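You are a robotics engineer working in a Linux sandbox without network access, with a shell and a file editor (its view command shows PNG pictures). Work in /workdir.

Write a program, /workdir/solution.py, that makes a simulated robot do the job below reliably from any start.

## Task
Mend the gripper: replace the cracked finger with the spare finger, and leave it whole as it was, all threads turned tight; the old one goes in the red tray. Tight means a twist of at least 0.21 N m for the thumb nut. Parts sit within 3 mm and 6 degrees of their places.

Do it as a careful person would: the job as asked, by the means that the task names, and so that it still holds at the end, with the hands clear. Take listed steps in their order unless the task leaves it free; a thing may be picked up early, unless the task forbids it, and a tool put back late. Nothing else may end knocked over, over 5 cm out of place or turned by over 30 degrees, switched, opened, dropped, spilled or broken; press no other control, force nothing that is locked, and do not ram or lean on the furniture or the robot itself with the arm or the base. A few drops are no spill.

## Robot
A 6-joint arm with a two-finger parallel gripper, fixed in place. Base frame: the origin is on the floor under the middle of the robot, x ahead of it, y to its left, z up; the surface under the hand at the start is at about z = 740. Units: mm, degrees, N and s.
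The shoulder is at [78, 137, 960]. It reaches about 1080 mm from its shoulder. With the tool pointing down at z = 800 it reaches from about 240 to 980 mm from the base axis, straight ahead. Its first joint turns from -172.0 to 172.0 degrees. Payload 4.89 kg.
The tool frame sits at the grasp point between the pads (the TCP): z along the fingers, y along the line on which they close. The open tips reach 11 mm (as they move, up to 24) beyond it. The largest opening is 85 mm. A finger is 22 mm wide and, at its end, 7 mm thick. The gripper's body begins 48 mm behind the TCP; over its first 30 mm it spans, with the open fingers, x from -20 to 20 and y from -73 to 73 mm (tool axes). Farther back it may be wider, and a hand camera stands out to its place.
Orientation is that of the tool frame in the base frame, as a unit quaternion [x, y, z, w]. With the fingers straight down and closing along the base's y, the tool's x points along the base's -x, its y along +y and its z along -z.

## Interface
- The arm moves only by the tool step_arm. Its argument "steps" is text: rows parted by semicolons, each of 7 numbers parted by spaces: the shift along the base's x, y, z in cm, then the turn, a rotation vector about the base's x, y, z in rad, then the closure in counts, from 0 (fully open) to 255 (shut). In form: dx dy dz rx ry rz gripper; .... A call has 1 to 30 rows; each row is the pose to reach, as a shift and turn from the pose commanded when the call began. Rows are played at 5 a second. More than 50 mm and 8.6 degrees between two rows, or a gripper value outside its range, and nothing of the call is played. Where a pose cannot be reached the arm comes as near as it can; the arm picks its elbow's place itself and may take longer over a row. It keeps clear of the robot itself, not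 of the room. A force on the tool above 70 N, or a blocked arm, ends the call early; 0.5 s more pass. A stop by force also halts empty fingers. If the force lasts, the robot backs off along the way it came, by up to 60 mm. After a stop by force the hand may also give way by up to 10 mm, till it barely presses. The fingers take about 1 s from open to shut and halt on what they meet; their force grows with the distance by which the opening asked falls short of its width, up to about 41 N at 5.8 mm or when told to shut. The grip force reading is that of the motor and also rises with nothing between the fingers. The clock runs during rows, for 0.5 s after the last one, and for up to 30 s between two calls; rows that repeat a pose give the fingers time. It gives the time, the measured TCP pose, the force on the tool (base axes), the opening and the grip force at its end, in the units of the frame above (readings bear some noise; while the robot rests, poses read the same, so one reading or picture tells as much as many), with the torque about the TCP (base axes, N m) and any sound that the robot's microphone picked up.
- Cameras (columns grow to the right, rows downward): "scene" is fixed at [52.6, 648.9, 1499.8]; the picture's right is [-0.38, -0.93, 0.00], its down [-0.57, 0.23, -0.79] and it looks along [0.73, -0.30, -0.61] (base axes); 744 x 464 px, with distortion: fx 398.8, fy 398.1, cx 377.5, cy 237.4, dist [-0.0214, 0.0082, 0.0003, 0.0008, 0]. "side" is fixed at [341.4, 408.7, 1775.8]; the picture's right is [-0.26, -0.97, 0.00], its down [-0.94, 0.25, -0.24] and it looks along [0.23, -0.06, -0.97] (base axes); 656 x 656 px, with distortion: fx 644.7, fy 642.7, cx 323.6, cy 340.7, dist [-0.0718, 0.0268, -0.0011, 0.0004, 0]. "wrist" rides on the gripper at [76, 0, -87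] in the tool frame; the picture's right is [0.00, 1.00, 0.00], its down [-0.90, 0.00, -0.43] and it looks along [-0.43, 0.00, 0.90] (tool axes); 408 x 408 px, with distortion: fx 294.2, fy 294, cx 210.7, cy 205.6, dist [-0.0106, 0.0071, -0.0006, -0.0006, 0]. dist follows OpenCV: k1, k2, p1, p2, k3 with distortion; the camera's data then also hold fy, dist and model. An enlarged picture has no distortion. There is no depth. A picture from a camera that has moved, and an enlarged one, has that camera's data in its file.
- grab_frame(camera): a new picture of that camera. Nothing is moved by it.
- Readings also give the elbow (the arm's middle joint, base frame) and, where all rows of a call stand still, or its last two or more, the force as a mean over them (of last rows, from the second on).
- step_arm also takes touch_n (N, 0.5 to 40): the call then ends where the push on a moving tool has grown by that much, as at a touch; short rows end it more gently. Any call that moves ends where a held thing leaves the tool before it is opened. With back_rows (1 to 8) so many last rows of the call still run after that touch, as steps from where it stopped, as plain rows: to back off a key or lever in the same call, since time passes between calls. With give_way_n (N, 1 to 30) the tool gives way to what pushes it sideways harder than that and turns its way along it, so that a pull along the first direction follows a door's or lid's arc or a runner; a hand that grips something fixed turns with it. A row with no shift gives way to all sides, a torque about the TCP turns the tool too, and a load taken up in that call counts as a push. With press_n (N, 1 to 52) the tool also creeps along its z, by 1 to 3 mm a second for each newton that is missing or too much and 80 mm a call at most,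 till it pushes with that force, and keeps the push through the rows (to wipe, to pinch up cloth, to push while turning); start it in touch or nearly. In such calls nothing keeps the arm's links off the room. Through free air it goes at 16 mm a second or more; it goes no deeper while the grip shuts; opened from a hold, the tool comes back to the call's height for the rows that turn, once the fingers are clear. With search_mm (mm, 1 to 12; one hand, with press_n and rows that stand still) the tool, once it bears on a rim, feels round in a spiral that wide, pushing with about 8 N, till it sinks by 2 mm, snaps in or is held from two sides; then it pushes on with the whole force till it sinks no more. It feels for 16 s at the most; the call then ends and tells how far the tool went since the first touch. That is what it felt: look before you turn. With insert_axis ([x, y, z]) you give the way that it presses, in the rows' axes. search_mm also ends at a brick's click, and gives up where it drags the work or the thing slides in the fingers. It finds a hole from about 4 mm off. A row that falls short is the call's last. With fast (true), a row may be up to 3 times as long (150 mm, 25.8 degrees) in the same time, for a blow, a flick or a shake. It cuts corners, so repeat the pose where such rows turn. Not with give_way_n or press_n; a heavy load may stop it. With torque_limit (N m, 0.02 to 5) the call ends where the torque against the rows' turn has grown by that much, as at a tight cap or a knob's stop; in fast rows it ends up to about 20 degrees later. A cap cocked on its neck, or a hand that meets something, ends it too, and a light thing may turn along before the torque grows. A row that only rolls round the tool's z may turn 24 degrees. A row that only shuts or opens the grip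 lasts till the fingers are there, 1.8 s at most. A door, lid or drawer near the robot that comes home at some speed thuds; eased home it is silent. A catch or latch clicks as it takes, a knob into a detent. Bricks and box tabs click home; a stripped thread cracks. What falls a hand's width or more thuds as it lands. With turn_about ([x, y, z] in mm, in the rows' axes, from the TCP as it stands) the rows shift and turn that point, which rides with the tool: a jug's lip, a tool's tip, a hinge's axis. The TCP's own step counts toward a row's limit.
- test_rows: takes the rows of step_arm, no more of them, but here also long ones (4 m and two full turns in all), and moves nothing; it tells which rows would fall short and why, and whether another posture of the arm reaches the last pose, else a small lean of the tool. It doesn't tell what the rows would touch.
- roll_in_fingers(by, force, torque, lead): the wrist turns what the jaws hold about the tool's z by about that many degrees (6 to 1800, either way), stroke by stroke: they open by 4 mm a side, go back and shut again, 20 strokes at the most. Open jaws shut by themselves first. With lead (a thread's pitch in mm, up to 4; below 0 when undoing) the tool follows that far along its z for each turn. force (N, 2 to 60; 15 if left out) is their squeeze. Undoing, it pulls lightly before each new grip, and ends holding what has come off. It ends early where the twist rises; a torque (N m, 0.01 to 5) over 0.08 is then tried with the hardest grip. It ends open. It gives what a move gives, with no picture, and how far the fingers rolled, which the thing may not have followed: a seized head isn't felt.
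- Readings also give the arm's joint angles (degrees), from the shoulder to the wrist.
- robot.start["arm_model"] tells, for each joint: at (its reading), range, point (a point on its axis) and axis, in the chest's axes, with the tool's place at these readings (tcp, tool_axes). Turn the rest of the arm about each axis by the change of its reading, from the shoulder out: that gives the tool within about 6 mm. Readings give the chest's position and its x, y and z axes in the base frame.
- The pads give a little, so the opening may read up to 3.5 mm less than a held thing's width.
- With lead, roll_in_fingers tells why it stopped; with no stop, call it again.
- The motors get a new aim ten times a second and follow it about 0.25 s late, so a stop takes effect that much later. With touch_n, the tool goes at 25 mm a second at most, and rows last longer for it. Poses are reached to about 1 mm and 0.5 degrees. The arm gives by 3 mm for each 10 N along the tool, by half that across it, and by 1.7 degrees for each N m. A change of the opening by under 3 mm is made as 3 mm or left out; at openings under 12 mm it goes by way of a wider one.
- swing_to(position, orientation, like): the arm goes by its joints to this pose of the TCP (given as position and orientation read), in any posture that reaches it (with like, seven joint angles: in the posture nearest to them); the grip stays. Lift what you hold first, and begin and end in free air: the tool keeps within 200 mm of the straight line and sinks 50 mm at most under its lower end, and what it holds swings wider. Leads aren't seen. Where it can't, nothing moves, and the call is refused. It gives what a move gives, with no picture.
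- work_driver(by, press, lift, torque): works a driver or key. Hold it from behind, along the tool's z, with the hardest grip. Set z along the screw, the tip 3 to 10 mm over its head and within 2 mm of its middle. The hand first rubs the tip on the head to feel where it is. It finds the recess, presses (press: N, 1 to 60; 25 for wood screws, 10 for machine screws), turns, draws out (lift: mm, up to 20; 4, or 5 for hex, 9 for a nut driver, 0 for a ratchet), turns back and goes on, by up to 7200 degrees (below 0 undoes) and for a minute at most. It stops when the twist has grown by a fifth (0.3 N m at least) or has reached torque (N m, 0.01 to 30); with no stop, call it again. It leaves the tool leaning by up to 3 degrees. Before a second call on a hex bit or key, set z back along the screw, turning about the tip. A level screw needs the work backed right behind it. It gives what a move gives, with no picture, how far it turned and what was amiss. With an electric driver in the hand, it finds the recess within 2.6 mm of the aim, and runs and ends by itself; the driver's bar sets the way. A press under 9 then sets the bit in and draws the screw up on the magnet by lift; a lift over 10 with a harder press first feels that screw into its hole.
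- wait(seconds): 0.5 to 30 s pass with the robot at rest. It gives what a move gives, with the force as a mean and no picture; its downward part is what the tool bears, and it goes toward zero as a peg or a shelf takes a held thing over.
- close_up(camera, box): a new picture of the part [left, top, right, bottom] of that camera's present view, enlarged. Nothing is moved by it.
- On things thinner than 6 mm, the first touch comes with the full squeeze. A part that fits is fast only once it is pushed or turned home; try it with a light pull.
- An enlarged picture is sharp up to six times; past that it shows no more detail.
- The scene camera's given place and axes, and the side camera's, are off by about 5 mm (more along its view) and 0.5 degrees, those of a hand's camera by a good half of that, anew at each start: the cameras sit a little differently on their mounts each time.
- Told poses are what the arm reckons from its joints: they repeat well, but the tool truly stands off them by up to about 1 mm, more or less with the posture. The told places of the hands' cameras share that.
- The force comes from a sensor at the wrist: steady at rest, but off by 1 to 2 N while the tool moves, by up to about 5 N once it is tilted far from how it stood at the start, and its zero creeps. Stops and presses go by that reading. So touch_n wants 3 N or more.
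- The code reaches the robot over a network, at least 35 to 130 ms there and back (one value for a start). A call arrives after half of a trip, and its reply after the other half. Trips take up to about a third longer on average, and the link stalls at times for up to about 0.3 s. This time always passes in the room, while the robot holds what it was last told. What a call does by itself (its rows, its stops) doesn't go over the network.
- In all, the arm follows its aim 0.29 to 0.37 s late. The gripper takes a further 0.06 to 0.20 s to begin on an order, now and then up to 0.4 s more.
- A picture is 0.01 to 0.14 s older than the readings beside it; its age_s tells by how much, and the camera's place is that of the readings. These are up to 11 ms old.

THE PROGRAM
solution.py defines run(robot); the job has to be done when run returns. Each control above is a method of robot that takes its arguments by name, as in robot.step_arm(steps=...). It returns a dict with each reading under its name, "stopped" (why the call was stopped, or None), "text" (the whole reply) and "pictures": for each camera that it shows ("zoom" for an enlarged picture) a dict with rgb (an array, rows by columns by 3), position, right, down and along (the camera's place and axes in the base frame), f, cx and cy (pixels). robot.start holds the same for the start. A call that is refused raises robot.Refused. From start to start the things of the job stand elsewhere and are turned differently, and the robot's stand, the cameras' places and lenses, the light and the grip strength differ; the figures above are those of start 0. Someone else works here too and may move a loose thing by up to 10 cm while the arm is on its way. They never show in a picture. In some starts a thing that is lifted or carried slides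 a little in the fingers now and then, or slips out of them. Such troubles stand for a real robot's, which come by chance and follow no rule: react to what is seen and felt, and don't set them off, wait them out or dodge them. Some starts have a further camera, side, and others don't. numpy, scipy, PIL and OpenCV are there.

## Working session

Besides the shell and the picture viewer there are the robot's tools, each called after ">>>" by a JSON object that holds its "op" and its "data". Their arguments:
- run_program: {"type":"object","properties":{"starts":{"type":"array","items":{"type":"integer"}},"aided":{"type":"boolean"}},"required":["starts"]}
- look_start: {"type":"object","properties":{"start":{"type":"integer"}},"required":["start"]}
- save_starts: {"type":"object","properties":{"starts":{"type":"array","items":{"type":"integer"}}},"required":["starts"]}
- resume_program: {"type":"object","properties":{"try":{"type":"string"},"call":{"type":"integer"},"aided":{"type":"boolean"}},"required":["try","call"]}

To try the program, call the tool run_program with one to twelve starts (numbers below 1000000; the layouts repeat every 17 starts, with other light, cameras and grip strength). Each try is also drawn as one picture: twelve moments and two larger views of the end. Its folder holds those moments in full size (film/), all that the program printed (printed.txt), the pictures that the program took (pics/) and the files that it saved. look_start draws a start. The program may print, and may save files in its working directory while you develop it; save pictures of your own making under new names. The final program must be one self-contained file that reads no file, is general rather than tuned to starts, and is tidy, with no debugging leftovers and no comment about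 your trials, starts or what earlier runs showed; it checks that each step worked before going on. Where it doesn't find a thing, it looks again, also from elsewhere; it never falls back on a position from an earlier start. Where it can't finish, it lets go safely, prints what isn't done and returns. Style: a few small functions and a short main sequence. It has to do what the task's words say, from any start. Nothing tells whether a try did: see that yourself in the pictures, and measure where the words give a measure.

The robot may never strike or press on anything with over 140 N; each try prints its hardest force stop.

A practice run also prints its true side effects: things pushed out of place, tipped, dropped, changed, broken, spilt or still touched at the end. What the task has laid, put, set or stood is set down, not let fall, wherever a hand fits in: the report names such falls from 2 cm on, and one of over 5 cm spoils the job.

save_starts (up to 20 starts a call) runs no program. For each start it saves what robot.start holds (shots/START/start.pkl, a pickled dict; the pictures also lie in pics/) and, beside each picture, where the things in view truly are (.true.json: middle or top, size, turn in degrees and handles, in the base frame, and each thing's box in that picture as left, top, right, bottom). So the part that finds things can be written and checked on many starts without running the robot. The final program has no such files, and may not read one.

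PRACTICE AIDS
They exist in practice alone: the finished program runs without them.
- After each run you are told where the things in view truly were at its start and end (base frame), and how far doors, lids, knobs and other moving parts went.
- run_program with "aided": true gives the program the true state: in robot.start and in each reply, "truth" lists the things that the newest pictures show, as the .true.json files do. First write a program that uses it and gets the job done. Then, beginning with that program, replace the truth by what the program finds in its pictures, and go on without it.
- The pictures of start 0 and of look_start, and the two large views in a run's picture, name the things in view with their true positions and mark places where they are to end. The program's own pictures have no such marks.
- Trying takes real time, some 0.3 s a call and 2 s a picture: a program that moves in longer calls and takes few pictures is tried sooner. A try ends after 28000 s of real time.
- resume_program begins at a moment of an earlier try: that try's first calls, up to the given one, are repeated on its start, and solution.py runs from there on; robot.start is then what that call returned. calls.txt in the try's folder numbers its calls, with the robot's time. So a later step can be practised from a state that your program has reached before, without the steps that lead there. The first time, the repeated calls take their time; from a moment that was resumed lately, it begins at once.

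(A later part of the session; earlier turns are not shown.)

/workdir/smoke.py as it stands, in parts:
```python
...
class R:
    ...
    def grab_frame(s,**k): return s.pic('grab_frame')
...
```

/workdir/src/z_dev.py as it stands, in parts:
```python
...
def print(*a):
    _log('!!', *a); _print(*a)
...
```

View /workdir/runs/047_start7024/film.png

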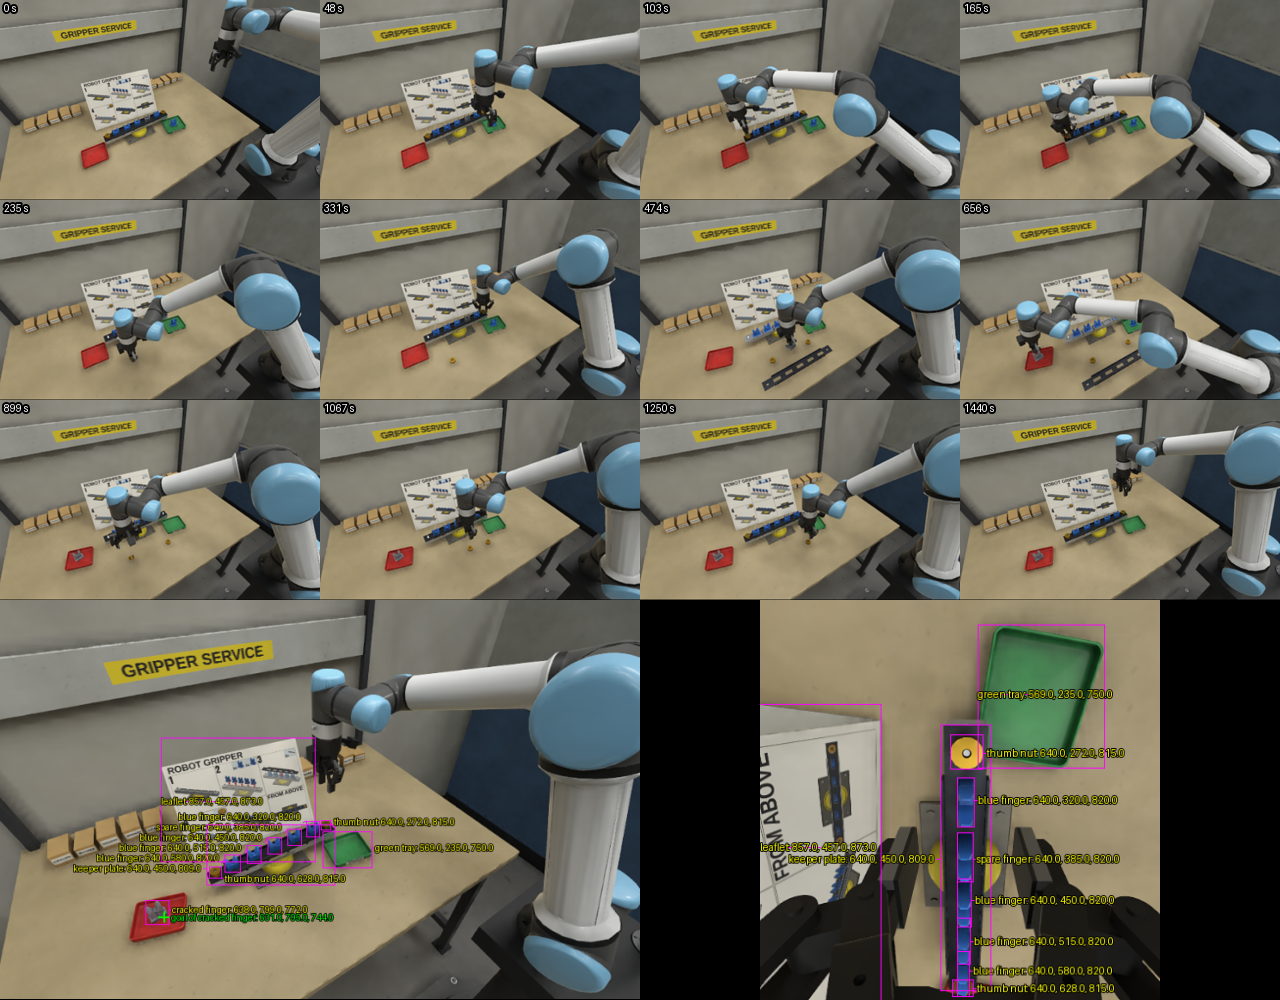

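```bash
cd /workdir/runs/047_start7024 && ls . film; ls pics | grep png | tr '\n' ' '; sed -n 118,235p calls.txt | awk '{printf "%s %s %s; ", $1,$2,$4}'
```

```text
.:
calls.txt
film
film.png
pics
printed.txt
solution.py

film:
00_0s.png
01_48s.png
02_103s.png
03_165s.png
04_235s.png
05_331s.png
06_474s.png
07_656s.png
08_899s.png
09_1067s.png
10_1250s.png
11_1440s.png
000_scene.png 000_side.png 000_wrist.png 004_wrist.png 007_wrist.png 009_zoom.png 012_zoom.png 015_zoom.png 018_zoom.png 021_zoom.png 024_zoom.png 028_wrist.png 030_wrist.png 033_wrist.png 038_wrist.png 041_wrist.png 043_wrist.png 047_zoom.png 049_zoom.png 052_zoom.png 154_wrist.png 156_wrist.png 158_wrist.png 178_wrist.png 180_wrist.png 183_wrist.png 187_wrist.png 189_wrist.png 191_wrist.png 196_wrist.png 198_wrist.png 200_wrist.png 203_zoom.png 206_zoom.png 208_zoom.png 211_zoom.png 221_zoom.png 230_wrist.png 232_wrist.png 234_wrist.png 238_zoom.png 241_zoom.png 249_zoom.png 257_zoom.png 259_zoom.png 261_zoom.png 264_zoom.png 266_zoom.png 268_zoom.png 272_zoom.png 274_zoom.png 276_zoom.png 279_zoom.png 281_zoom.png 283_zoom.png 286_zoom.png 288_zoom.png 290_zoom.png 294_zoom.png 296_zoom.png 298_zoom.png 301_wrist.png 308_wrist.png 310_wrist.png 318_wrist.png 320_wrist.png 322_wrist.png 325_zoom.png 337_wrist.png 339_wrist.png 341_wrist.png 345_wrist.png 347_wrist.png 349_wrist.png 352_zoom.png 355_zoom.png 357_zoom.png 373_wrist.png 375_wrist.png 377_wrist.png 380_zoom.png 382_zoom.png 384_zoom.png 401_wrist.png 403_wrist.png 405_wrist.png 408_zoom.png 410_zoom.png 412_zoom.png 421_zoom.png 426_zoom.png 486_zoom.png 488_zoom.png 490_zoom.png 494_zoom.png 502_zoom.png 507_zoom.png 512_zoom.png 572_zoom.png 574_zoom.png 576_zoom.png 118 419.6 step_arm; 119 422.8 step_arm; 120 422.8 grab_frame; 121 428.4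 step_arm; 122 428.5 grab_frame; 123 432.8 step_arm; 124 432.9 grab_frame; 125 437.5 step_arm; 126 441.9 step_arm; 127 443.0 step_arm; 128 444.2 step_arm; 129 447.3 step_arm; 130 448.9 step_arm; 131 461.5 step_arm; 132 463.8 step_arm; 133 473.7 step_arm; 134 476.1 step_arm; 135 477.2 step_arm; 136 478.4 step_arm; 137 480.7 step_arm; 138 483.0 step_arm; 139 484.8 step_arm; 140 489.6 step_arm; 141 491.7 step_arm; 142 491.8 grab_frame; 143 495.8 step_arm; 144 495.8 grab_frame; 145 500.2 step_arm; 146 500.2 grab_frame; 147 501.7 step_arm; 148 507.5 step_arm; 149 510.0 step_arm; 150 510.1 grab_frame; 151 516.7 step_arm; 152 516.7 grab_frame; 153 523.1 step_arm; 154 523.2 grab_frame; 155 524.4 step_arm; 156 530.0 step_arm; 157 532.4 step_arm; 158 532.4 grab_frame; 159 536.4 step_arm; 160 536.4 grab_frame; 161 540.8 step_arm; 162 540.8 grab_frame; 163 553.9 step_arm; 164 556.0 step_arm; 165 556.0 close_up; 166 558.6 step_arm; 167 558.7 close_up; 168 561.2 step_arm; 169 561.3 close_up; 170 584.9 step_arm; 171 586.9 step_arm; 172 586.9 close_up; 173 588.3 step_arm; 174 590.3 step_arm; 175 591.4 step_arm; 176 592.6 step_arm; 177 597.7 step_arm; 178 599.3 step_arm; 179 612.6 step_arm; 180 614.1 step_arm; 181 614.2 close_up; 182 616.6 step_arm; 183 617.8 step_arm; 184 620.9 step_arm; 185 623.0 step_arm; 186 624.8 step_arm; 187 631.6 step_arm; 188 637.6 step_arm; 189 637.6 grab_frame; 190 644.4 step_arm; 191 644.5 grab_frame; 192 650.8 step_arm; 193 650.9 grab_frame; 194 653.1 step_arm; 195 655.7 step_arm; 196 655.7 close_up; 197 657.2 step_arm; 198 662.9 step_arm; 199 663.0 close_up; 200 664.3 step_arm; 201 666.2 step_arm; 202 667.4 step_arm; 203 668.6 step_arm; 204 673.6 step_arm; 205 675.2 step_arm; 206 683.1 step_arm; 207 683.1 close_up; 208 685.2 step_arm; 209 686.3 step_arm; 210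 690.8 step_arm; 211 693.2 step_arm; 212 697.9 step_arm; 213 700.1 step_arm; 214 700.1 close_up; 215 702.7 step_arm; 216 702.8 close_up; 217 705.3 step_arm; 218 705.4 close_up; 219 711.0 step_arm; 220 713.7 step_arm; 221 713.8 close_up; 222 716.4 step_arm; 223 716.4 close_up; 224 719.0 step_arm; 225 719.0 close_up; 226 724.7 step_arm; 227 727.4 step_arm; 228 727.5 close_up; 229 730.0 step_arm; 230 730.1 close_up; 231 732.6 step_arm; 232 732.7 close_up; 233 738.4 step_arm; 234 741.1 step_arm; 235 741.2 close_up; 
```

```bash
cd /workdir && ls && wc -l src/*.py solution.py && cat src/c_hand.py
```

```text
__pycache__
ana0.py
ana1.py
ana2.py
ana3.py
build.sh
calib_runs.pkl
chk.py
core.py
corpus.pkl
e1.py
e10.py
e11.py
e12.py
e13.py
e14.py
e15.py
e16.py
e17.py
e18.py
e19.py
e2.py
e20.py
e21.py
e22.py
e23.py
e24.py
e25.py
e26.py
e27.py
e3.py
e30.py
e31.py
e32.py
e33.py
e4.py
e40.py
e5.py
e6.py
e7.py
e8.py
e9.py
ed1.py
ed10.py
ed11.py
ed12.py
ed13.py
ed14.py
ed15.py
ed16.py
ed17.py
ed2.py
ed3.py
ed4.py
ed5.py
ed6.py
ed7.py
ed8.py
ed9.py
g1.py
g2.py
g3.py
g4.py
g5.py
g6.py
g7.py
geo0.py
gl.sh
lg.sh
lib0.py
m1.py
m2.py
m3.py
m4.py
m5.py
m6.py
mk.py
mont.py
o1.txt
o2.txt
off.py
old
p1.py
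p2.py
pics
refit.py
rs.sh
runs
shots
smoke.py
sol_drop.py
solution.py
src
start0
sub.py
t1.py
t2.py
t3.py
t4.py
t5.py
t_fin.txt
t_nut.txt
tl.sh
triples.pkl
tw.py
v
vis.py
x_drop.py
x_drop2.py
x_move.py
x_move2.py
x_tight.py
x_tight2.py
   205 src/a_geometry.py
   262 src/b_vision.py
   179 src/c_hand.py
   545 src/d_job.py
    97 src/z_dev.py
  1191 solution.py
  2479 total


# ---------------------------------------------------------------- moving

class Hand:
    """The robot's hand: where it is, what it holds, what stands round it, how it moves and what it sees."""

    def __init__(self, robot):
        self.robot, self.reading = robot, robot.start
        self.origin = at(z=TABLE)
        self.mount = inv(self.origin @ self.pose) @ camera_of(robot.start["pictures"]["wrist"])
        self.shoulder = np.add(robot.start["chest position"], robot.start["arm_model"]["point"][0]) - (0, 0, TABLE)
        self.aim, self.opening = self.pose, 85
        self.gain = 1                       # the white balance of the wrist camera
        self.places = {}                    # the pose of each thing that is known to stand upright
        self.seats, self.parking = {}, {}   # where each part belongs, and where it can be put down
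        self.last_place = np.zeros(3)       # where the search for a lost part begins
        self.attempt = 0                    # how often the present step has gone wrong
        self.missed = []                    # the tool's poses in the grips that have just failed
        self.part = self.held = None        # the part last gripped, and its pose in the tool's frame

    @property
    def pose(self):
        turn = Rotation.from_quat(self.reading["orientation"]).as_rotvec(degrees=True)
        return inv(self.origin) @ frame(self.reading["position"], turn)

    @property
    def twist(self):
        return self.reading["moment"][2]

    @property
    def holding(self):
        return self.reading["gripper_width"] > self.opening + 4

    @property
    def facing(self):
        """The yaw along the rail that leaves the wrist most freedom."""
        return 180 * int(self.posture(at(z=100) @ DOWN)[0] > 90)

    def surroundings(self, but=None, tone=None):
        """The body of all known things but one, or of those among them that have that tone."""
        return sum((thing.shape.placed(pose) for thing, pose in self.places.items()
                    if thing != but and tone in (None, thing.tone)), Body())

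    def work_in(self, pose):
        """Give all poses from now on in the frame of this one."""
        self.origin = self.origin @ pose
        self.aim, self.shoulder = inv(pose) @ self.aim, apply(inv(pose), self.shoulder)

    def posture(self, pose):
        """The arm's heading, the last joint's angle and the arm's stretch with the tool at that pose."""
        wrist = apply(pose, (0, 0, -242)) - self.shoulder
        heading = np.degrees(np.arctan2(wrist[1], wrist[0]) - np.arcsin(127 / max(norm(wrist[:2]), 127)))
        side = at(yaw=heading)[:3, 1]
        stretch = norm(wrist - 127 * side - 100 * unit(np.cross(pose[:3, 2], side)))
        return heading, wrap(heading - yaw_of(pose @ DOWN)), stretch

    def within_reach(self, pose):
        """The pose, leaning outward as far as the arm needs to get there."""
        pose = pose.copy()
        for _ in range(30):
            heading, _, stretch = self.posture(pose)
            if stretch < 806:
                break
            pose[:3, :3] = frame(turn=-at(yaw=heading)[:3, 1])[:3, :3] @ pose[:3, :3]
        return pose

    def path(self, start, end, step, turn_step):
        """Even steps from start to end, turning the way that the last joint allows."""
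        (heading0, roll0, _), (heading1, roll1, _) = self.posture(start), self.posture(end)
        spin = wrap(heading1 - heading0) - (roll1 - roll0)
        lean, shift = turn_of(at(yaw=-spin) @ end @ inv(start)), end[:3, 3] - start[:3, 3]
        if norm(shift[:2]) + norm(lean) > 0.05 or abs(shift[2]) > 2 or tilt_of(start @ DOWN) > 1:
            turn_step = min(turn_step, 8)
        count = int(max(norm(shift) / step, (abs(spin) + norm(lean)) / turn_step)) + 1
        poses = [at(yaw=spin * k / count) @ frame(turn=lean * k / count) @ start for k in range(1, count + 1)]
        for k, pose in enumerate(poses, 1):
            pose[:3, 3] = start[:3, 3] + shift * k / count
        return poses

    def row(self, pose, opening):
        """The row for step_arm that leads from the present aim to that pose and opening."""
        axes = self.origin[:3, :3]
        shift = axes @ (pose[:3, 3] - self.aim[:3, 3]) / 10
        turn = np.radians(axes @ turn_of(pose @ inv(self.aim)))
        closure = np.clip((86 - opening) / 0.337, 0, 255)
        return " ".join(f"{value:.5f}" for value in (*shift, *turn)) + f" {closure:.0f}"

    def move(self, *stops, step=36, turn_step=23, **limits):
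        """Go through the stops, each a pose or an opening. Returns False if something ended the move early."""
        rows, pose, opening = [], self.aim, self.opening
        for stop in stops:
            if np.ndim(stop):
                rows += [(between, opening) for between in self.path(pose, stop, step, turn_step)]
            else:
                rows.append((pose, stop))
            pose, opening = rows[-1]
        while rows:
            call = []
            while rows and len(call) < 30 and norm(turn_of(rows[0][0] @ inv(self.aim))) < 155:
                call.append(rows.pop(0))
            self.reading = self.robot.step_arm(steps="; ".join(self.row(*row) for row in call), **limits)
            self.aim, self.opening = call[-1]
            miss = inv(self.aim) @ self.pose
            if self.reading["stopped"] or norm(miss[:3, 3]) > 10 or norm(turn_of(miss)) > 6:
                self.aim = self.pose
                return False
        return True

    def swing(self, goal):
        """Go a long way, high above the table, into the arm's usual posture."""
        self.move(at(z=max(goal[2, 3] - self.aim[2, 3], 0)) @ self.aim)
        goal = self.within_reach(goal)
        heading, roll, _ = self.posture(goal)
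        told = self.origin @ goal
        with suppress(self.robot.Refused):
            self.reading = self.robot.swing_to(position=told[:3, 3].tolist(), like=[heading, 0, 0, 100, 100, 90, roll],
                                               orientation=Rotation.from_matrix(told[:3, :3]).as_quat().tolist())
            self.aim = self.pose
        self.move(goal)

    def align(self, goal):
        """Go to the goal in free air, and take out what the arm misses it by."""
        for _ in range(2):
            self.aim = self.pose
            self.move(goal, goal, step=15, turn_step=5)
            miss = inv(goal) @ self.pose
            if norm(miss[:3, 3]) < 0.3 and norm(turn_of(miss)) < 0.15:
                break

    def route(self, goal):
        """The corners of a way to the goal that keeps in front of the rail and the leaflet."""
        lane = [at(y=min(LANE - pose[1, 3], 0)) @ pose for pose in (self.aim, goal)]
        return [self.aim, *lane, goal] if abs(goal[0, 3] - self.aim[0, 3]) > 60 else [self.aim, goal]

    def travel(self, goal):
        """Take the empty hand to the goal, above all the parts. Returns whether it got there."""
        corners = [self.aim, *(at(z=max(CLEAR - pose[2, 3], 0)) @ pose for pose in self.route(goal)), goal, goal, goal]
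        return self.move(*(self.within_reach(pose) for leg in pairwise(corners) for pose in self.path(*leg, 35, 22)))

    def carry(self, goal, margin=MARGIN):
        """Take the held part gently to over its goal, no higher than it needs to clear what is on the way."""
        load = apply(self.held, self.part.shape.points[::5])
        points, things = np.vstack([load, hand_shape(self.reading["gripper_width"]).points]), self.surroundings()
        sag = max(self.part.middle - margin, 0)     # a tall part may slide down by more than the margin

        def least_height(pose):
            lifts = np.arange(0, 180, 3) - apply(pose, load)[:, 2].min()
            room = things.distance(apply(pose, points) + lifts[:, None, None] * (0, 0, 1)).min(1)
            return pose[2, 3] + np.max(lifts[room < margin] + 3 + sag, initial=lifts[0] + max(LOW, 1.5 * margin))

        corners = self.route(self.within_reach(goal @ inv(self.held)))
        poses = [self.aim] + [pose for leg in pairwise(corners) for pose in self.path(*leg, 15.9, 7.9)]
        heights = maximum_filter1d([least_height(pose) for pose in poses], 3)
        stops = [self.within_reach(at(z=height - pose[2, 3]) @ pose) for pose, height in zip(poses, heights)]
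        if not (self.move(*stops, step=17) and self.holding):
            raise Setback(f"the {self.part.name} did not get to its place")

    def look(self, part=None, point=None, radius=55):
        """The wrist camera's view, enlarged round the point if one is given.

        With a part given, what the other things hide of it is left out.
        """
        if point is None:
            picture = self.robot.grab_frame(camera="wrist")["pictures"]["wrist"]
        else:
            lens = self.robot.start["pictures"]["wrist"]
            local = apply(inv(self.pose @ self.mount), point)
            size = lens["rgb"].shape[0]
            half = int(np.clip(lens["f"] * radius / local[2], size / 12, size / 2))
            middle = np.array([lens["cx"], lens["cy"]]) + lens["f"] * local[:2] / local[2]
            column, row = (int(value) for value in np.clip(middle, half, size - half))
            picture = self.robot.close_up(camera="wrist", box=[column - half, row - half, column + half, row + half])
            picture = picture["pictures"]["zoom"]
        jaws = Body(hand_shape(self.reading["gripper_width"]).planes[:-1]).placed(self.pose)
        if part is None:
            return View(picture, self.pose @ self.mount, self.gain, jaws)
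        return View(picture, self.pose @ self.mount, self.gain, jaws + self.surroundings(part) + LEAFLET,
                    self.surroundings(part, part.tone))
```

```bash
cd /workdir && cat src/d_job.py
```

```text
# ---------------------------------------------------------------- finding the way round the bench

def above(pose, height):
    """The tool pointing down at that height over a pose, closing along its y."""
    return pose @ at(z=height) @ DOWN


def find_rail(hand):
    """Find the rail, work in its frame from now on, and return the cracked finger's place along it."""
    def as_told(picture):
        return View(picture, inv(hand.origin) @ camera_of(picture))

    views = [as_told(picture) for picture in hand.robot.start["pictures"].values()]
    for bearing in (0, 40, -40, 80, -80, 120, -120, None):
        score, rail, slot = max((spot_rail(view, hand.shoulder) for view in views), key=lambda found: found[0])
        for _ in range(2):
            if score > 2.8:
                hand.swing(above(rail @ at(0, -50, 0, 90), 350))
                view = hand.look()
                score, rail, slot = spot_rail(view, hand.shoulder)
                if score > 4.1:
                    hand.work_in(rail)
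                    return slot
        if bearing is not None:
            hand.swing(above(at(yaw=bearing) @ at(560), 350))
            views = [hand.look(), as_told(hand.robot.grab_frame(camera="scene")["pictures"]["scene"])]
    raise Trouble("the gripper's rail was not found")


def balance_white(hand):
    """Take the wrist camera's colour cast from the table in front of the rail."""
    hand.travel(above(at(0, -230, 0, 90), 270))
    view = hand.look()
    front = GRID[view.shows(GRID) & (GRID[..., 1] < LANE)]
    hand.gain = TABLE_COLOUR / np.median(sample(view.image, view.pixels(front[None, ::7]))[0], axis=0)


def calibrate(hand):
    """Look at both nuts from several sides to fix the rail's frame and the camera's seat on the hand."""
    for radius in (55, 75, 100):
        views = []
        for stud, yaw, height in ((1, 90, 140), (1, 0, 85), (1, 180, 85), (0, 180, 85), (0, 0, 85), (0, 90, 140)):
            nut = at(STUDS[stud], 0, NUT_SEAT, yaw)
            hand.travel(above(nut, height))
            views.append(hand.look(None, apply(nut, (0, 0, 12)), radius))
        rail, mount = fit(BOTH_NUTS, brass, at(z=NUT_SEAT), views, slack=(6, 6, 0, 0, 0, 1),
                          reaches=(64, 48, 32, 24, 16, 11, 7, 5, 3, 2), camera_slack=(3, 3, 3, 0.3, 0.3, 0.3))
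        for view in views:
            view.camera = view.camera @ mount
        if np.mean([view.agreement(BOTH_NUTS, brass, rail) for view in views]) > 0.66:
            hand.mount = hand.mount @ mount
            return hand.work_in(rail @ at(z=-NUT_SEAT))
    raise Trouble("the thumb nuts could not be measured")


def close_look(hand, part, point):
    return hand.look(part, None if part is PLATE else point)


def look_round(hand, part, place, wide=False):
    """Views of a place from three sides."""
    views = []
    for yaw in (180 - hand.facing, 90, hand.facing):
        if wide:
            hand.travel(above(at(place[0], np.clip(place[1], -220, 50), 0, yaw) @ at(-60), 270))
        else:
            hand.travel(above(at(place[0], np.clip(place[1], -330, 50), 0, yaw), CLEAR))
        views.append(hand.look(part) if wide else close_look(hand, part, place))
    return views


def survey(hand, part, place):
    """Wide views of the table round that place. The trays that they show are noted."""
    hand.move(85)
    views = look_round(hand, part, place, wide=True)
    for tray in (RED_TRAY, GREEN_TRAY):
        mask = np.any([view.mask(tray.tone, GRID) & view.mask(tray.tone, GRID + (0, 0, 20)) for view in views], axis=0)
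        for patch in patches(GRID, cv2.morphologyEx(mask.astype(np.uint8), cv2.MORPH_CLOSE, np.ones((25, 25))), 2000):
            pose, length, width = bounds(patch)
            if abs(length - 130) < 12 and abs(width - 110) < 12:
                hand.places[tray] = pose
    return views


def vantages(near):
    """Places from which to search the table, the nearest first."""
    places = [(x, y) for x in (-270, 0, 270) for y in (0, -220)]
    return [near[:2]] + sorted(places, key=lambda place: norm(np.subtract(place, near[:2])))


def find_parking(hand):
    """Choose a free place on the table for each part."""
    views = survey(hand, None, (0, -200))
    taken = (GRID[..., 1] > LANE) | ~np.any([view.mask(bare, GRID) for view in views], axis=0)
    plate = np.any([view.mask(dark, GRID) for view in views], axis=0) & (GRID[..., 1] < LANE) & (GRID[..., 1] > -350)
    for part, size, wish in ((PLATE, (450, 100), (0, -260)), (SPARE, (130, 90), (0, -150)),
                             (NUTS[0], (80, 80), (-110, -165)), (NUTS[1], (80, 80), (110, -165))):
        blocked = cv2.medianBlur((taken & ~plate if part is PLATE else taken).astype(np.uint8), 5)
        clutter = cv2.boxFilter(blocked, cv2.CV_32F, (size[0] // 2, size[1] // 2), normalize=False)
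        place = GRID.reshape(-1, 3)[np.argmin(2 * clutter + norm(GRID[..., :2] - wish, axis=2))]
        taken |= (abs(GRID - place)[..., :2] < np.divide(size, 2) - 15).all(-1)
        hand.parking[part] = at(*place, hand.facing)
    hand.parking.update({finger: hand.parking[SPARE] for finger in hand.seats if finger.shape is SPARE.shape})


# ---------------------------------------------------------------- finding the parts

def middle_of(part, pose):
    return apply(pose, (0, 0, part.middle))


def on_rail(pose):
    return pose[2, 3] > FINGER_SEAT - 5


def search(hand, part, near):
    """Look all over the table and the rail for a part, however it lies."""
    for place in vantages(near):
        found = clumps(part, survey(hand, part, place), place)
        for clump in sorted(found, key=lambda clump: norm(clump[:3, 3] - near)):
            views = look_round(hand, part, clump[:3, 3])
            pose = best_fit(part, [*guesses_for(part, clump, views), hand.seats[part]], views)
            if pose is not None:
                return pose
    raise Trouble(f"the {part.name} was not found")


def locate(hand, part):
    """The part's pose. One that is not held in place by the rail is looked at anew."""
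    pose = hand.places.pop(part, None)
    if pose is None:
        return search(hand, part, hand.last_place)
    if on_rail(pose):
        return pose
    grip = choose_grip(hand, part, pose)
    hand.move(grip.width + GAPE)
    hand.travel(at(z=70) @ grip.tool)
    guesses = [pose @ at(x) for x in sorted(part.slides, key=abs)]      # the plate's windows all look alike
    seen = best_fit(part, guesses, [close_look(hand, part, middle_of(part, pose))], (6, 6, 1, 0, 0, 10), 0.72)
    return search(hand, part, pose[:3, 3]) if seen is None else seen


def find_tray(hand):
    last = hand.places.pop(RED_TRAY, at(-230))
    for place in vantages(last[:3, 3]):
        survey(hand, None, place)
        if RED_TRAY in hand.places:
            return hand.places[RED_TRAY]
    raise Trouble("the red tray was not found")


def is_in_tray(hand, part):
    """Look anew at the red tray and at the part, and tell whether it lies within the walls."""
    tray = find_tray(hand)
    hand.places[part] = locate(hand, part)
    points = apply(inv(tray) @ hand.places[part], part.shape.points)
    return (abs(points).max(0) < (64, 54, 70)).all()


# ---------------------------------------------------------------- choosing grips

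# stance: a frame at the part's middle whose z is about upward; plain: whether it is the grip for the part's next move
Grip = namedtuple("Grip", "tool width stance plain")


def room_for(hand, part, points):
    return (hand.surroundings(part) + LEAFLET).distance(points).min()


def strain(hand, tool):
    """How much the wrist's roll counts against that pose of the tool."""
    return abs(wrap(yaw_of(tool @ DOWN) - hand.facing)) / 100 if abs(hand.posture(tool)[1]) < 160 else np.inf


def tray_place(hand, tray):
    """Where the cracked finger can stand in the tray, clear of its walls and with room for the hand."""
    held = inv(above(at(), 38))
    points = np.vstack([hand_shape(32).points[::3], apply(held, CRACKED.shape.points[::8])])

    def merit(pose):
        tool = at(z=-40) @ hand.within_reach(at(z=40) @ pose @ inv(held))
        return (min(room_for(hand, CRACKED, apply(tool, points)), 14) - strain(hand, tool)
                - norm(pose[:2, 3] - tray[:2, 3]) / 5 - tilt_of(tool @ DOWN) / 2)

    return max((tray @ at(x, y, TRAY_FLOOR, yaw) for x in range(-32, 33, 8) for y in range(-24, 25, 8)
                for yaw in range(0, 360, 30)), key=merit)


def stands(part, pose):
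    return tilt_of(pose) < (90 if part is PLATE else UPRIGHT)


def stance_of(hand, part, pose):
    """The frame from which grips are reckoned. The top of a fallen nut or finger points against its x."""
    if stands(part, pose) or part is PLATE:
        return pose @ at(z=part.middle) @ pitched(0 if stands(part, pose) else 180)
    yaw = np.degrees(np.arctan2(-pose[1, 2], -pose[0, 2])) if tilt_of(pose) < 160 else hand.facing
    return at(*middle_of(part, pose), yaw)


def off_the_floor(tool, width, floor):
    """The tool's pose, raised as far as the hand needs to stay clear of that level."""
    return at(z=max(floor + 3 - hand_shape(width).bottom(tool), 0)) @ tool


def width_within(part, pose, tool, limits):
    """The part's width along the tool's y, within those limits of the tool's x, y and z."""
    x, y, z = apply(inv(tool) @ pose, part.shape.points).T
    y = y[(abs(x) < limits[0]) & (abs(y) < limits[1]) & (z < limits[2])]
    return round(np.ptp(y)) if len(y) else 0


def grip_on(part, pose, spot, span=40, rise=0):
    """The tool's pose to grip what lies within that span of the spot, along its y, and the width between the pads."""
    tool = above(spot, 11)
    width = width_within(part, pose, tool, (11, span, 23))
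    return at(z=rise) @ off_the_floor(tool, width, part.shape.bottom(pose)), width


def grips(hand, part, pose):
    """The ways to grip the part, each with what counts against it."""
    stance, level = stance_of(hand, part, pose), stands(part, pose) or part is PLATE
    spins = range(0, 360, 30 if part in NUTS and not 30 < tilt_of(pose) < 150 else 90)
    leans, sides, rises = (0, -30, 30, -50, 50), [(0, 40)], (0, 4, 8, 13)
    if part is PLATE:       # it can also be taken by a flange alone, or by the bar beside a window
        flange, span = (22.4, 1.5) if stands(part, pose) else (16.2, 7.7)
        spins, sides, rises = (0, 180), sides + [(flange, span), (-flange, span)], (0, 4)
    for spin, lean, slide, (side, span), rise in product(spins, leans, part.slides, sides, rises):
        turned = stance @ at(yaw=spin)
        tool, width = grip_on(part, pose, turned @ at(slide, side) @ pitched(lean), span, rise)
        firm = width_within(part, pose, tool, (7, span, tip_length(width) - 4)) > width - 6
        missed = any(norm(tool - other) < 12 and norm(turn_of(inv(tool) @ other)) < 25 for other in hand.missed)
        if firm and not missed:
            plain = not (slide or side or rise) and ((spin, lean) == (0, -30) if not level
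                                                     else not lean and (part in NUTS or spin % 180 == 0))
            cost = abs(lean) / 10 + abs(slide) / max(part.slides) * 4 + abs(side) / 4 + rise / 2 - 10 * plain
            yield cost + strain(hand, tool), Grip(tool, width, turned if level else stance, plain)


def choose_grip(hand, part, pose):
    """The simplest grip that leaves the hand room to come down and close, or else the one that leaves it most."""
    def room(grip):
        wide = np.vstack([apply(grip.tool @ at(z=-back), hand_shape(grip.width + GAPE).points) for back in (0, 22, 45)])
        shut = apply(grip.tool, hand_shape(grip.width + 2).points)
        return min(room_for(hand, part, np.vstack([wide, shut])), part.shape.placed(pose).distance(wide).min() + 2)

    choices = [grip for cost, grip in sorted(grips(hand, part, pose), key=lambda rated: rated[0]) if cost < np.inf]
    return next((grip for grip in choices if room(grip) > 3.5), None) or max(choices, key=room)


# ---------------------------------------------------------------- handling the parts

def grasp(hand, part, pose, tool, width):
    """Come down over the part at that pose and close on it."""
    hover = tool @ at(z=-45)
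    high = hand.within_reach(at(z=max(CLEAR - hover[2, 3], 0)) @ hover)
    hand.move(width + GAPE)
    if hand.travel(high):
        hand.align(high)
        hand.move(hand.within_reach(hover), hand.within_reach(tool), step=6, touch_n=8)
    if norm(hand.pose[:3, 3] - tool[:3, 3]) < 3:
        hand.move(width - 10, hand.aim)
        if -3.7 < hand.reading["gripper_width"] - width < 2.3:
            hand.part, hand.held, hand.missed = part, inv(hand.aim) @ pose, []
            return
    hand.missed.append(tool)
    hand.move(width + GAPE, hand.aim, hand.aim @ at(z=-45), step=15)
    raise Setback(f"the {part.name} could not be gripped")


def release(hand):
    hand.move(hand.reading["gripper_width"] + GAPE + 3, hand.aim, at(z=45) @ hand.aim, step=15)


def lower(hand, goal, force):
    """Lower the held part toward the goal till it touches. Returns how far short it stops."""
    tool = hand.within_reach(goal @ inv(hand.held))
    hand.align(at(z=hand.aim[2, 3] - tool[2, 3]) @ tool)
    if hand.holding:
        hand.move(at(z=-20) @ tool, step=2.5, touch_n=force)
    if not hand.holding:
        raise Setback(f"the {hand.part.name} slipped out of the fingers")
    return hand.pose[2, 3] - tool[2, 3]


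def set_down(hand, goal, margin=MARGIN):
    hand.carry(goal, margin)
    lower(hand, goal, 5)
    release(hand)
    if tilt_of(goal) < UPRIGHT:
        hand.places[hand.part] = goal


def turn_over(hand, pose):
    """Turn the parked plate over by one end. Once the other is back on the table, it pivots between the pads."""
    place = hand.parking[PLATE] @ at(yaw=180 * hand.attempt)       # the arm may reach only one of the ends
    spot = place @ at(186, 0, 12)
    tool, width = grip_on(PLATE, pose, spot @ pitched(45))
    grasp(hand, PLATE, pose, tool, width)
    stops = []
    for angle in range(1, 179, 3):
        motion = place @ at(np.interp(angle, (0, 105), (-200, 200))) @ pitched(-angle) @ at(200) @ inv(place)
        motion = at(z=np.interp(angle, (0, 20, 90, 105), (0, 8, 8, 0)) - PLATE.shape.bottom(motion @ pose)) @ motion
        stops.append(motion @ spot @ pitched(np.interp(angle, (105, 180), (0, 135))) @ inv(spot) @ tool)
    if not hand.move(*stops):
        raise Setback("the keeper plate could not be turned over")
    release(hand)


def turn_up(hand, part, pose, grip):
    """Bring a fallen or hemmed-in part to a free place; with a plain grip, turn it up to 90 degrees toward upright."""
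    def laid(turn):
        goal = hand.parking[PLATE if part is PLATE else SPARE] @ pitched(turn) @ inv(grip.stance) @ pose
        return at(z=-part.shape.bottom(goal)) @ goal

    goal = laid(min(tilt_of(pose), 90) if grip.plain and part is not PLATE else 0)
    grasp(hand, part, pose, pose @ inv(goal) @ off_the_floor(goal @ inv(pose) @ grip.tool, grip.width, 0), grip.width)
    x, y, z = middle_of(part, pose)
    if abs(x) < 225 and abs(y) < 45 and z < 36:
        hand.move(at(0, np.copysign(55, y) - y, 3) @ hand.aim, step=8)      # out from under the rail
    hand.carry(laid(0))
    set_down(hand, goal)
    hand.places.pop(part, None)
    hand.last_place = goal[:3, 3]
    if part is PLATE and not stands(part, goal):
        turn_over(hand, goal)


def slide_of(hand):
    """How far the held part is seen to have slid in the fingers."""
    part, tool = hand.part, hand.pose
    slides = [at(z=z) for z in range(0, max(part.middle, 12) + 1, 3)] + [at(-7), at(7)]
    guesses = [tool @ slide @ hand.held for slide in slides]
    view = close_look(hand, part, middle_of(part, guesses[0]))
    pose = best_fit(part, guesses, [view], (2.5, 0.6, 2.5, 0.5, 0.5, 0.5), 0.6)
    if pose is None:
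        raise Setback(f"the {part.name} has shifted in the fingers")
    slide = (inv(tool) @ pose - hand.held)[:3, 3]
    return slide * (abs(slide) > (3, 3, 1.5))


def insert(hand, seat, force):
    """Put the held part into a seat that fits it closely."""
    for offset in ((0, 0), (1.2, 0), (-1.2, 0), (0, 1), (0, -1)):
        hand.carry(seat)
        hand.held = at(*slide_of(hand)) @ hand.held
        short = lower(hand, seat @ at(*offset), force)
        if short < 3.5:
            return
        if short > 22:      # too high for a near miss
            break
    raise Setback(f"the {hand.part.name} does not go into its place")


def is_seated(hand, part):
    """Look at the part's seat from three sides, and tell whether the part sits in it."""
    hand.places.pop(part, None)
    seat = hand.seats[part]
    pose = best_fit(part, [seat], look_round(hand, part, middle_of(part, seat)))
    if pose is None:
        return False
    hand.places[part], miss = pose, inv(seat) @ pose
    return norm(miss[:2, 3]) < 2.6 and miss[2, 3] < 2 and norm(turn_of(miss)) < 5


# ---------------------------------------------------------------- the threads

def regrip(hand, axis, angle):
    """The stops to let go of the nut, turn the hand to that angle about its axis and grip again."""
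    here = yaw_of(inv(axis) @ hand.aim @ DOWN)
    return 40, above(axis @ at(yaw=here), 0), *[above(axis @ at(yaw=angle), 0)] * 2, 19


def unscrew(hand, nut, pose):
    """Turn the nut at that pose off its stud, pulling lightly, and end up holding it."""
    grasp(hand, nut, pose, above(pose, NUT_HOLD), 29)
    thread = NUT_SEAT + THREAD - pose[2, 3]
    for travel in np.arange(0, thread + 10 * LEAD, LEAD):
        axis = pose @ at(z=NUT_HOLD + min(travel, thread))
        start, end = above(axis @ at(yaw=-SWING), 3), above(axis @ at(yaw=SWING), 3 + LEAD)
        if hand.move(*regrip(hand, axis, -SWING), start, end) and not hand.holding:
            raise Setback(f"the {nut.name} slipped out of the fingers")
        may_be_free = travel + 2 * LEAD > thread or hand.pose[2, 3] > end[2, 3] - 1
        if may_be_free and hand.move(at(z=12) @ end, step=2, touch_n=6) and hand.holding:
            return
    release(hand)
    raise Setback(f"the {nut.name} does not come off")


def tighten(hand, axis):
    """Turn the nut on by one stroke at most, till the twist is high enough in two of its small steps."""
    hand.move(40, hand.aim)
    slack, high = hand.twist, 0
    hand.move(*regrip(hand, axis, SWING))
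    for angle in range(SWING - 4, -SWING, -4):
        hand.move(*[above(axis @ at(yaw=angle), 0)] * 2)
        high += hand.twist > slack + TIGHT
        if high == 2:
            return True
    return False


def run_down(hand, seat):
    """Run the held nut, which rests on the stud's tip, down its thread. Returns whether it got tight."""
    hand.move(seat @ at(z=THREAD - 1, yaw=-SWING) @ inv(hand.held), turn_step=8)
    for stroke in range(32):
        axis = seat @ at(z=NUT_HOLD + max(THREAD - stroke * LEAD, 0))
        hand.move(*regrip(hand, axis, SWING))
        if not hand.holding:
            return False
        free = hand.move(above(axis @ at(yaw=-SWING), -1), turn_step=23 if stroke < 15 else 8, torque_limit=0.12)
        if not free and tighten(hand, axis):
            return True
    return False


# ---------------------------------------------------------------- the steps of the job

def get_ready(hand):
    """Find the gripper, the spare finger and room to work."""
    slot = find_rail(hand)
    balance_white(hand)
    calibrate(hand)
    hand.places = {nut: at(x, 0, NUT_SEAT, hand.facing) for nut, x in zip(NUTS, STUDS)}
    for number, x in enumerate(SLOTS, 1):
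        finger = CRACKED if x == slot else SPARE._replace(name=f"finger no. {number}")
        hand.places[finger] = at(x, 0, FINGER_SEAT, hand.facing)
    hand.places[PLATE] = at(0, 0, PLATE_SEAT, hand.facing)
    hand.seats = {**hand.places, SPARE: hand.places[CRACKED]}
    hand.places.update(dict.fromkeys(STAND, at()))
    find_parking(hand)
    hand.places[SPARE] = search(hand, SPARE, np.array([270, 0, 0]))


def fetch(hand, part):
    """Find a part, stand it up if it has fallen over, and take it; by another grip after each miss."""
    for _ in range(7):
        pose = locate(hand, part)
        stud = min(STUDS, key=lambda x: abs(x - pose[0, 3]))
        if part in NUTS and norm(pose[:3, 3] - (stud, 0, NUT_SEAT + THREAD / 2)) < 7:
            return unscrew(hand, part, at(stud, 0, pose[2, 3], hand.facing))
        grip = choose_grip(hand, part, pose)
        if grip.plain and stands(part, pose):
            grasp(hand, part, grip.stance @ at(z=-part.middle), grip.tool, grip.width)
            if part is not PLATE or on_rail(pose) or not slide_of(hand)[0]:
                return
            raise Setback("the keeper plate is not gripped at its middle")
        turn_up(hand, part, pose, grip)
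    raise Trouble(f"the {part.name} does not stand up")


def take_off(hand, part):
    """Take a nut or the plate off the rail and put it down on the table."""
    fetch(hand, part)
    set_down(hand, hand.parking[part])


def discard(hand, part):
    """Put the cracked finger into the red tray."""
    if is_in_tray(hand, part):
        return
    goal = tray_place(hand, hand.places[RED_TRAY])
    fetch(hand, part)
    insert(hand, goal, 5)
    release(hand)
    hand.places[part] = goal
    if not is_in_tray(hand, part):
        raise Setback(f"the {part.name} is not in the red tray")


def put_on(hand, part):
    """Put a finger or the plate into its seat on the rail."""
    fetch(hand, part)
    insert(hand, hand.seats[part], 9)
    release(hand)
    if not is_seated(hand, part):
        raise Setback(f"the {part.name} does not sit in its place")


def refit(hand, plate):
    """See that all five fingers sit in the rail, and put the plate back over them."""
    if plate not in hand.places or on_rail(hand.places[plate]):
        take_off(hand, plate)
    for finger in hand.seats:
        if finger.tone is blue and not is_seated(hand, finger):
            put_on(hand, finger)
    put_on(hand, plate)


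def screw_on(hand, nut):
    """Put a nut on its stud and turn it tight."""
    fetch(hand, nut)
    insert(hand, hand.seats[nut] @ at(z=THREAD), 5)
    tight = run_down(hand, hand.seats[nut])
    release(hand)
    if not (is_seated(hand, nut) and tight):
        raise Setback(f"the {nut.name} is not tight on its seat")


def put_down(hand):
    """Park what is held. It may hang askew, so it is given more room and has to be found anew."""
    if hand.holding:
        set_down(hand, hand.parking[hand.part], 3 * MARGIN)
        hand.last_place = hand.places.pop(hand.part)[:3, 3]


def insist(hand, step, part):
    """Do a step. After a setback, put down what is held and try again."""
    for attempt in range(7):
        hand.attempt = attempt
        try:
            if attempt:
                put_down(hand)
                find_parking(hand)
            return step(hand, part)
        except Setback as setback:
            print(f"Setback: {setback}.")
            hand.last_place = hand.pose[:3, 3]
    raise Trouble("it went wrong too often")


def withdraw(hand):
    """Put down whatever is still held, and lift the hand clear."""
    with suppress(Trouble, hand.robot.Refused):
        put_down(hand)
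    with suppress(hand.robot.Refused):
        hand.move(hand.within_reach(at(z=max(250 - hand.aim[2, 3], 0)) @ hand.aim))


def run(robot):
    hand = Hand(robot)
    steps = [(take_off, NUTS[0]), (take_off, NUTS[1]), (take_off, PLATE), (discard, CRACKED),
             (put_on, SPARE), (refit, PLATE), (screw_on, NUTS[0]), (screw_on, NUTS[1])]
    try:
        get_ready(hand)
        while steps:
            insist(hand, *steps[0])
            del steps[0]
        print("The gripper is mended.")
    except (Trouble, robot.Refused) as trouble:
        undone = ", ".join(f"{step.__name__.replace('_', ' ')} the {part.name}" for step, part in steps)
        print(f"Stopped: {trouble}. Not done: {undone}.")
    withdraw(hand)
```

```bash
cd /workdir && ls runs/047_start7024 runs/047_start7024/film && cat runs/047_start7024/printed.txt && sed -n 118,145p runs/047_start7024/calls.txt | cut -c1-260
```

```text
runs/047_start7024:
calls.txt
film
film.png
pics
printed.txt
solution.py

runs/047_start7024/film:
00_0s.png
01_48s.png
02_103s.png
03_165s.png
04_235s.png
05_331s.png
06_474s.png
07_656s.png
08_899s.png
09_1067s.png
10_1250s.png
11_1440s.png
Setback: the cracked finger did not get to its place.
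Setback: the cracked finger did not get to its place.
Setback: the left thumb nut did not get to its place.
The gripper is mended.
118 419.6 s step_arm
119 422.8 s step_arm
120 422.8 s grab_frame
121 428.4 s step_arm
122 428.5 s grab_frame
123 432.8 s step_arm
124 432.9 s grab_frame
125 437.5 s step_arm
126 441.9 s step_arm
127 443.0 s step_arm
128 444.2 s step_arm
129 447.3 s step_arm
130 448.9 s step_arm
131 461.5 s step_arm
132 463.8 s step_arm
133 473.7 s step_arm
134 476.1 s step_arm
135 477.2 s step_arm
136 478.4 s step_arm
137 480.7 s step_arm
138 483.0 s step_arm
139 484.8 s step_arm
140 489.6 s step_arm
141 491.7 s step_arm
142 491.8 s grab_frame
143 495.8 s step_arm
144 495.8 s grab_frame
145 500.2 s step_arm
```

```bash
cd /workdir && cat > x_probe.py <<'EOF'
import numpy as np
from PIL import Image
def run(robot):
    s = robot.start
    print({k: s[k] for k in ('time_s','position','orientation','ft_force','gripper_width','stopped') if k in s})
    print(s.get('text','')[:600])
    for cam in ('wrist','scene'):
        r = robot.grab_frame(camera=cam)
        for t in r.get('truth', []) or []:
            if any(w in str(t.get('name','')) for w in ('tray','crack','finger')):
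                print(cam, {k: v for k, v in t.items() if k not in ('box','handles')})
EOF
cp x_probe.py solution.py
```

```text
(no output)
```

>>> {"op": "resume_program", "data": {"try": "047_start7024", "call": 132, "aided": true}}

```text
start 7024: the program ran to its end; ended at 464 s after 2 calls; force stops 0; side effects: scrap tray was pushed out of place; finger cracked is still touched; picture: runs/048_start7024/film.png
truly, at the start (base frame, mm): blue finger middle [640.0, 580.0, 820.0], turned -90.0 degrees; blue finger middle [640.0, 515.0, 820.0], turned -90.0 degrees; blue finger middle [640.0, 450.0, 820.0], turned -90.0 degrees; spare finger middle [569.0, 235.0, 772.0], turned -98.0 degrees; blue finger middle [640.0, 320.0, 820.0], turned -90.0 degrees; keeper plate middle [640.0, 450.0, 809.0], turned -90.0 degrees; thumb nut middle [640.0, 628.0, 815.0], turned -90.0 degrees; thumb nut middle [640.0, 272.0, 815.0], turned -90.0 degrees; cracked finger middle [640.0, 385.0, 820.0], turned -90.0 degrees; red tray top [610.0, 722.0, 744.0], turned 87.0 degrees; green tray middle [569.0, 235.0, 750.0], turned -98.0 degrees
truly, at the end (base frame, mm): blue finger middle [640.0, 580.0, 820.0], turned -90.0 degrees; blue finger middle [640.0, 515.0, 820.0], turned -90.0 degrees; blue finger middle [640.0, 450.0, 820.0], turned -90.0 degrees; spare finger middle [569.0, 235.0, 772.0], turned -98.0 degrees; blue finger middle [640.0, 320.0, 820.0], turned -90.0 degrees; keeper plate middle [380.0, 450.0, 747.0], turned -90.0 degrees; thumb nut middle [474.0, 560.0, 749.0], turned -69.0 degrees; thumb nut middle [474.0, 339.0, 749.0], turned -68.0 degrees; cracked finger middle [608.0, 721.0, 774.0], turned -93.0 degrees; red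 tray top [631.0, 795.0, 744.0], turned 74.0 degrees; red tray middle [631.0, 795.0, 750.0], turned 74.0 degrees; leaflet middle [857.0, 457.0, 873.0], turned -96.0 degrees; box of seals middle [1025.0, 750.0, 760.0], turned -93.0 degrees; box of springs middle [1029.0, 818.0, 764.0], turned -88.0 degrees; box of washers middle [1025.0, 886.0, 768.0], turned -90.0 degrees
7
joint angles: [44.2, 73.0, 0.0, 20.8, 93.8, 89.5, -42.5]
elbow: [347.1, 288.0, 1084.0]
joints allow a turn about the tool's z of: [210.0, -130.0]
chest position: [-0.2, -0.4, 960.0]
chest axes: [[1.0, 0.0, 0.0005], [0.0, 1.0, 0.0004], [-0.0005, -0.0004, 1.0]]
wrist {'name': 'blue finger', 'centre': [640.0, 580.0, 820.0], 'size': [42.0, 26.0, 56.0], 'yaw': -90.0, 'tilt': 0, 'foot_top_z': [792.0, 848.0]}
wrist {'name': 'blue finger', 'centre': [640.0, 515.0, 820.0], 'size': [42.0, 26.0, 56.0], 'yaw': -90.0, 'tilt': 0, 'foot_top_z': [792.0, 848.0]}
wrist {'name': 'blue finger', 'centre': [640.0, 450.0, 820.0], 'size': [42.0, 26.0, 56.0], 'yaw': -90.0, 'tilt': 0, 'foot_top_z': [792.0, 848.0]}
wrist {'name': 'spare finger', 'centre': [569.0, 235.0, 772.0], 'size': [42.0, 26.0, 56.0], 'yaw': -98.0, 'tilt': 0, 'foot_top_z': [744.0, 800.0]}
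wrist {'name': 'blue finger', 'centre': [640.0, 320.0, 820.0], 'size': [42.0, 26.0, 56.0], 'yaw': -90.0, 'tilt': 0, 'foot_top_z': [792.0, 848.0]}
wrist {'name': 'cracked finger', 'centre': [608.0, 721.0, 774.0], 'size': [42.0, 26.0, 56.0], 'yaw': -93.0, 'tilt': 36, 'foot_top_z': [739.0, 809.0]}
wrist {'name': 'red tray', 'top': [631.0, 795.0, 744.0], 'size': [120.0, 100.0], 'yaw': 74.0}
wrist {'name': 'red tray', 'centre': [631.0, 795.0, 750.0], 'size': [130.0, 110.0, 20.0], 'yaw': 74.0, 'tilt': 0, 'foot_top_z': [740.0, 760.0]}
scene {'name': 'blue finger', 'centre': [640.0, 580.0, 820.0], 'size': [42.0, 26.0, 56.0], 'yaw': -90.0, 'tilt': 0, 'foot_top_z': [792.0, 848.0]}
scene {'name': 'blue finger', 'centre': [640.0, 515.0, 820.0], 'size': [42.0, 26.0, 56.0], 'yaw': -90.0, 'tilt': 0, 'foot_top_z': [792.0, 848.0]}
scene {'name': 'blue finger', 'centre': [640.0, 450.0, 820.0], 'size': [42.0, 26.0, 56.0], 'yaw': -90.0, 'tilt': 0, 'foot_top_z': [792.0, 848.0]}
scene {'name': 'spare finger', 'centre': [569.0, 235.0, 772.0], 'size': [42.0, 26.0, 56.0], 'yaw': -98.0, 'tilt': 0, 'foot_top_z': [744.0, 800.0]}
scene {'name': 'blue finger', 'centre': [640.0, 320.0, 820.0], 'size': [42.0, 26.0, 56.0], 'yaw': -90.0, 'tilt': 0, 'foot_top_z': [792.0, 848.0]}
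scene {'name': 'cracked finger', 'centre': [608.0, 721.0, 774.0], 'size': [42.0, 26.0, 56.0], 'yaw': -93.0, 'tilt': 36, 'foot_top_z': [739.0, 809.0]}
scene {'name': 'red tray', 'top': [631.0, 795.0, 744.0], 'size': [120.0, 100.0], 'yaw': 74.0}
scene {'name': 'red tray', 'centre': [631.0, 795.0, 750.0], 'size': [130.0, 110.0, 20.0], 'yaw': 74.0, 'tilt': 0, 'foot_top_z': [740.0, 760.0]}
```

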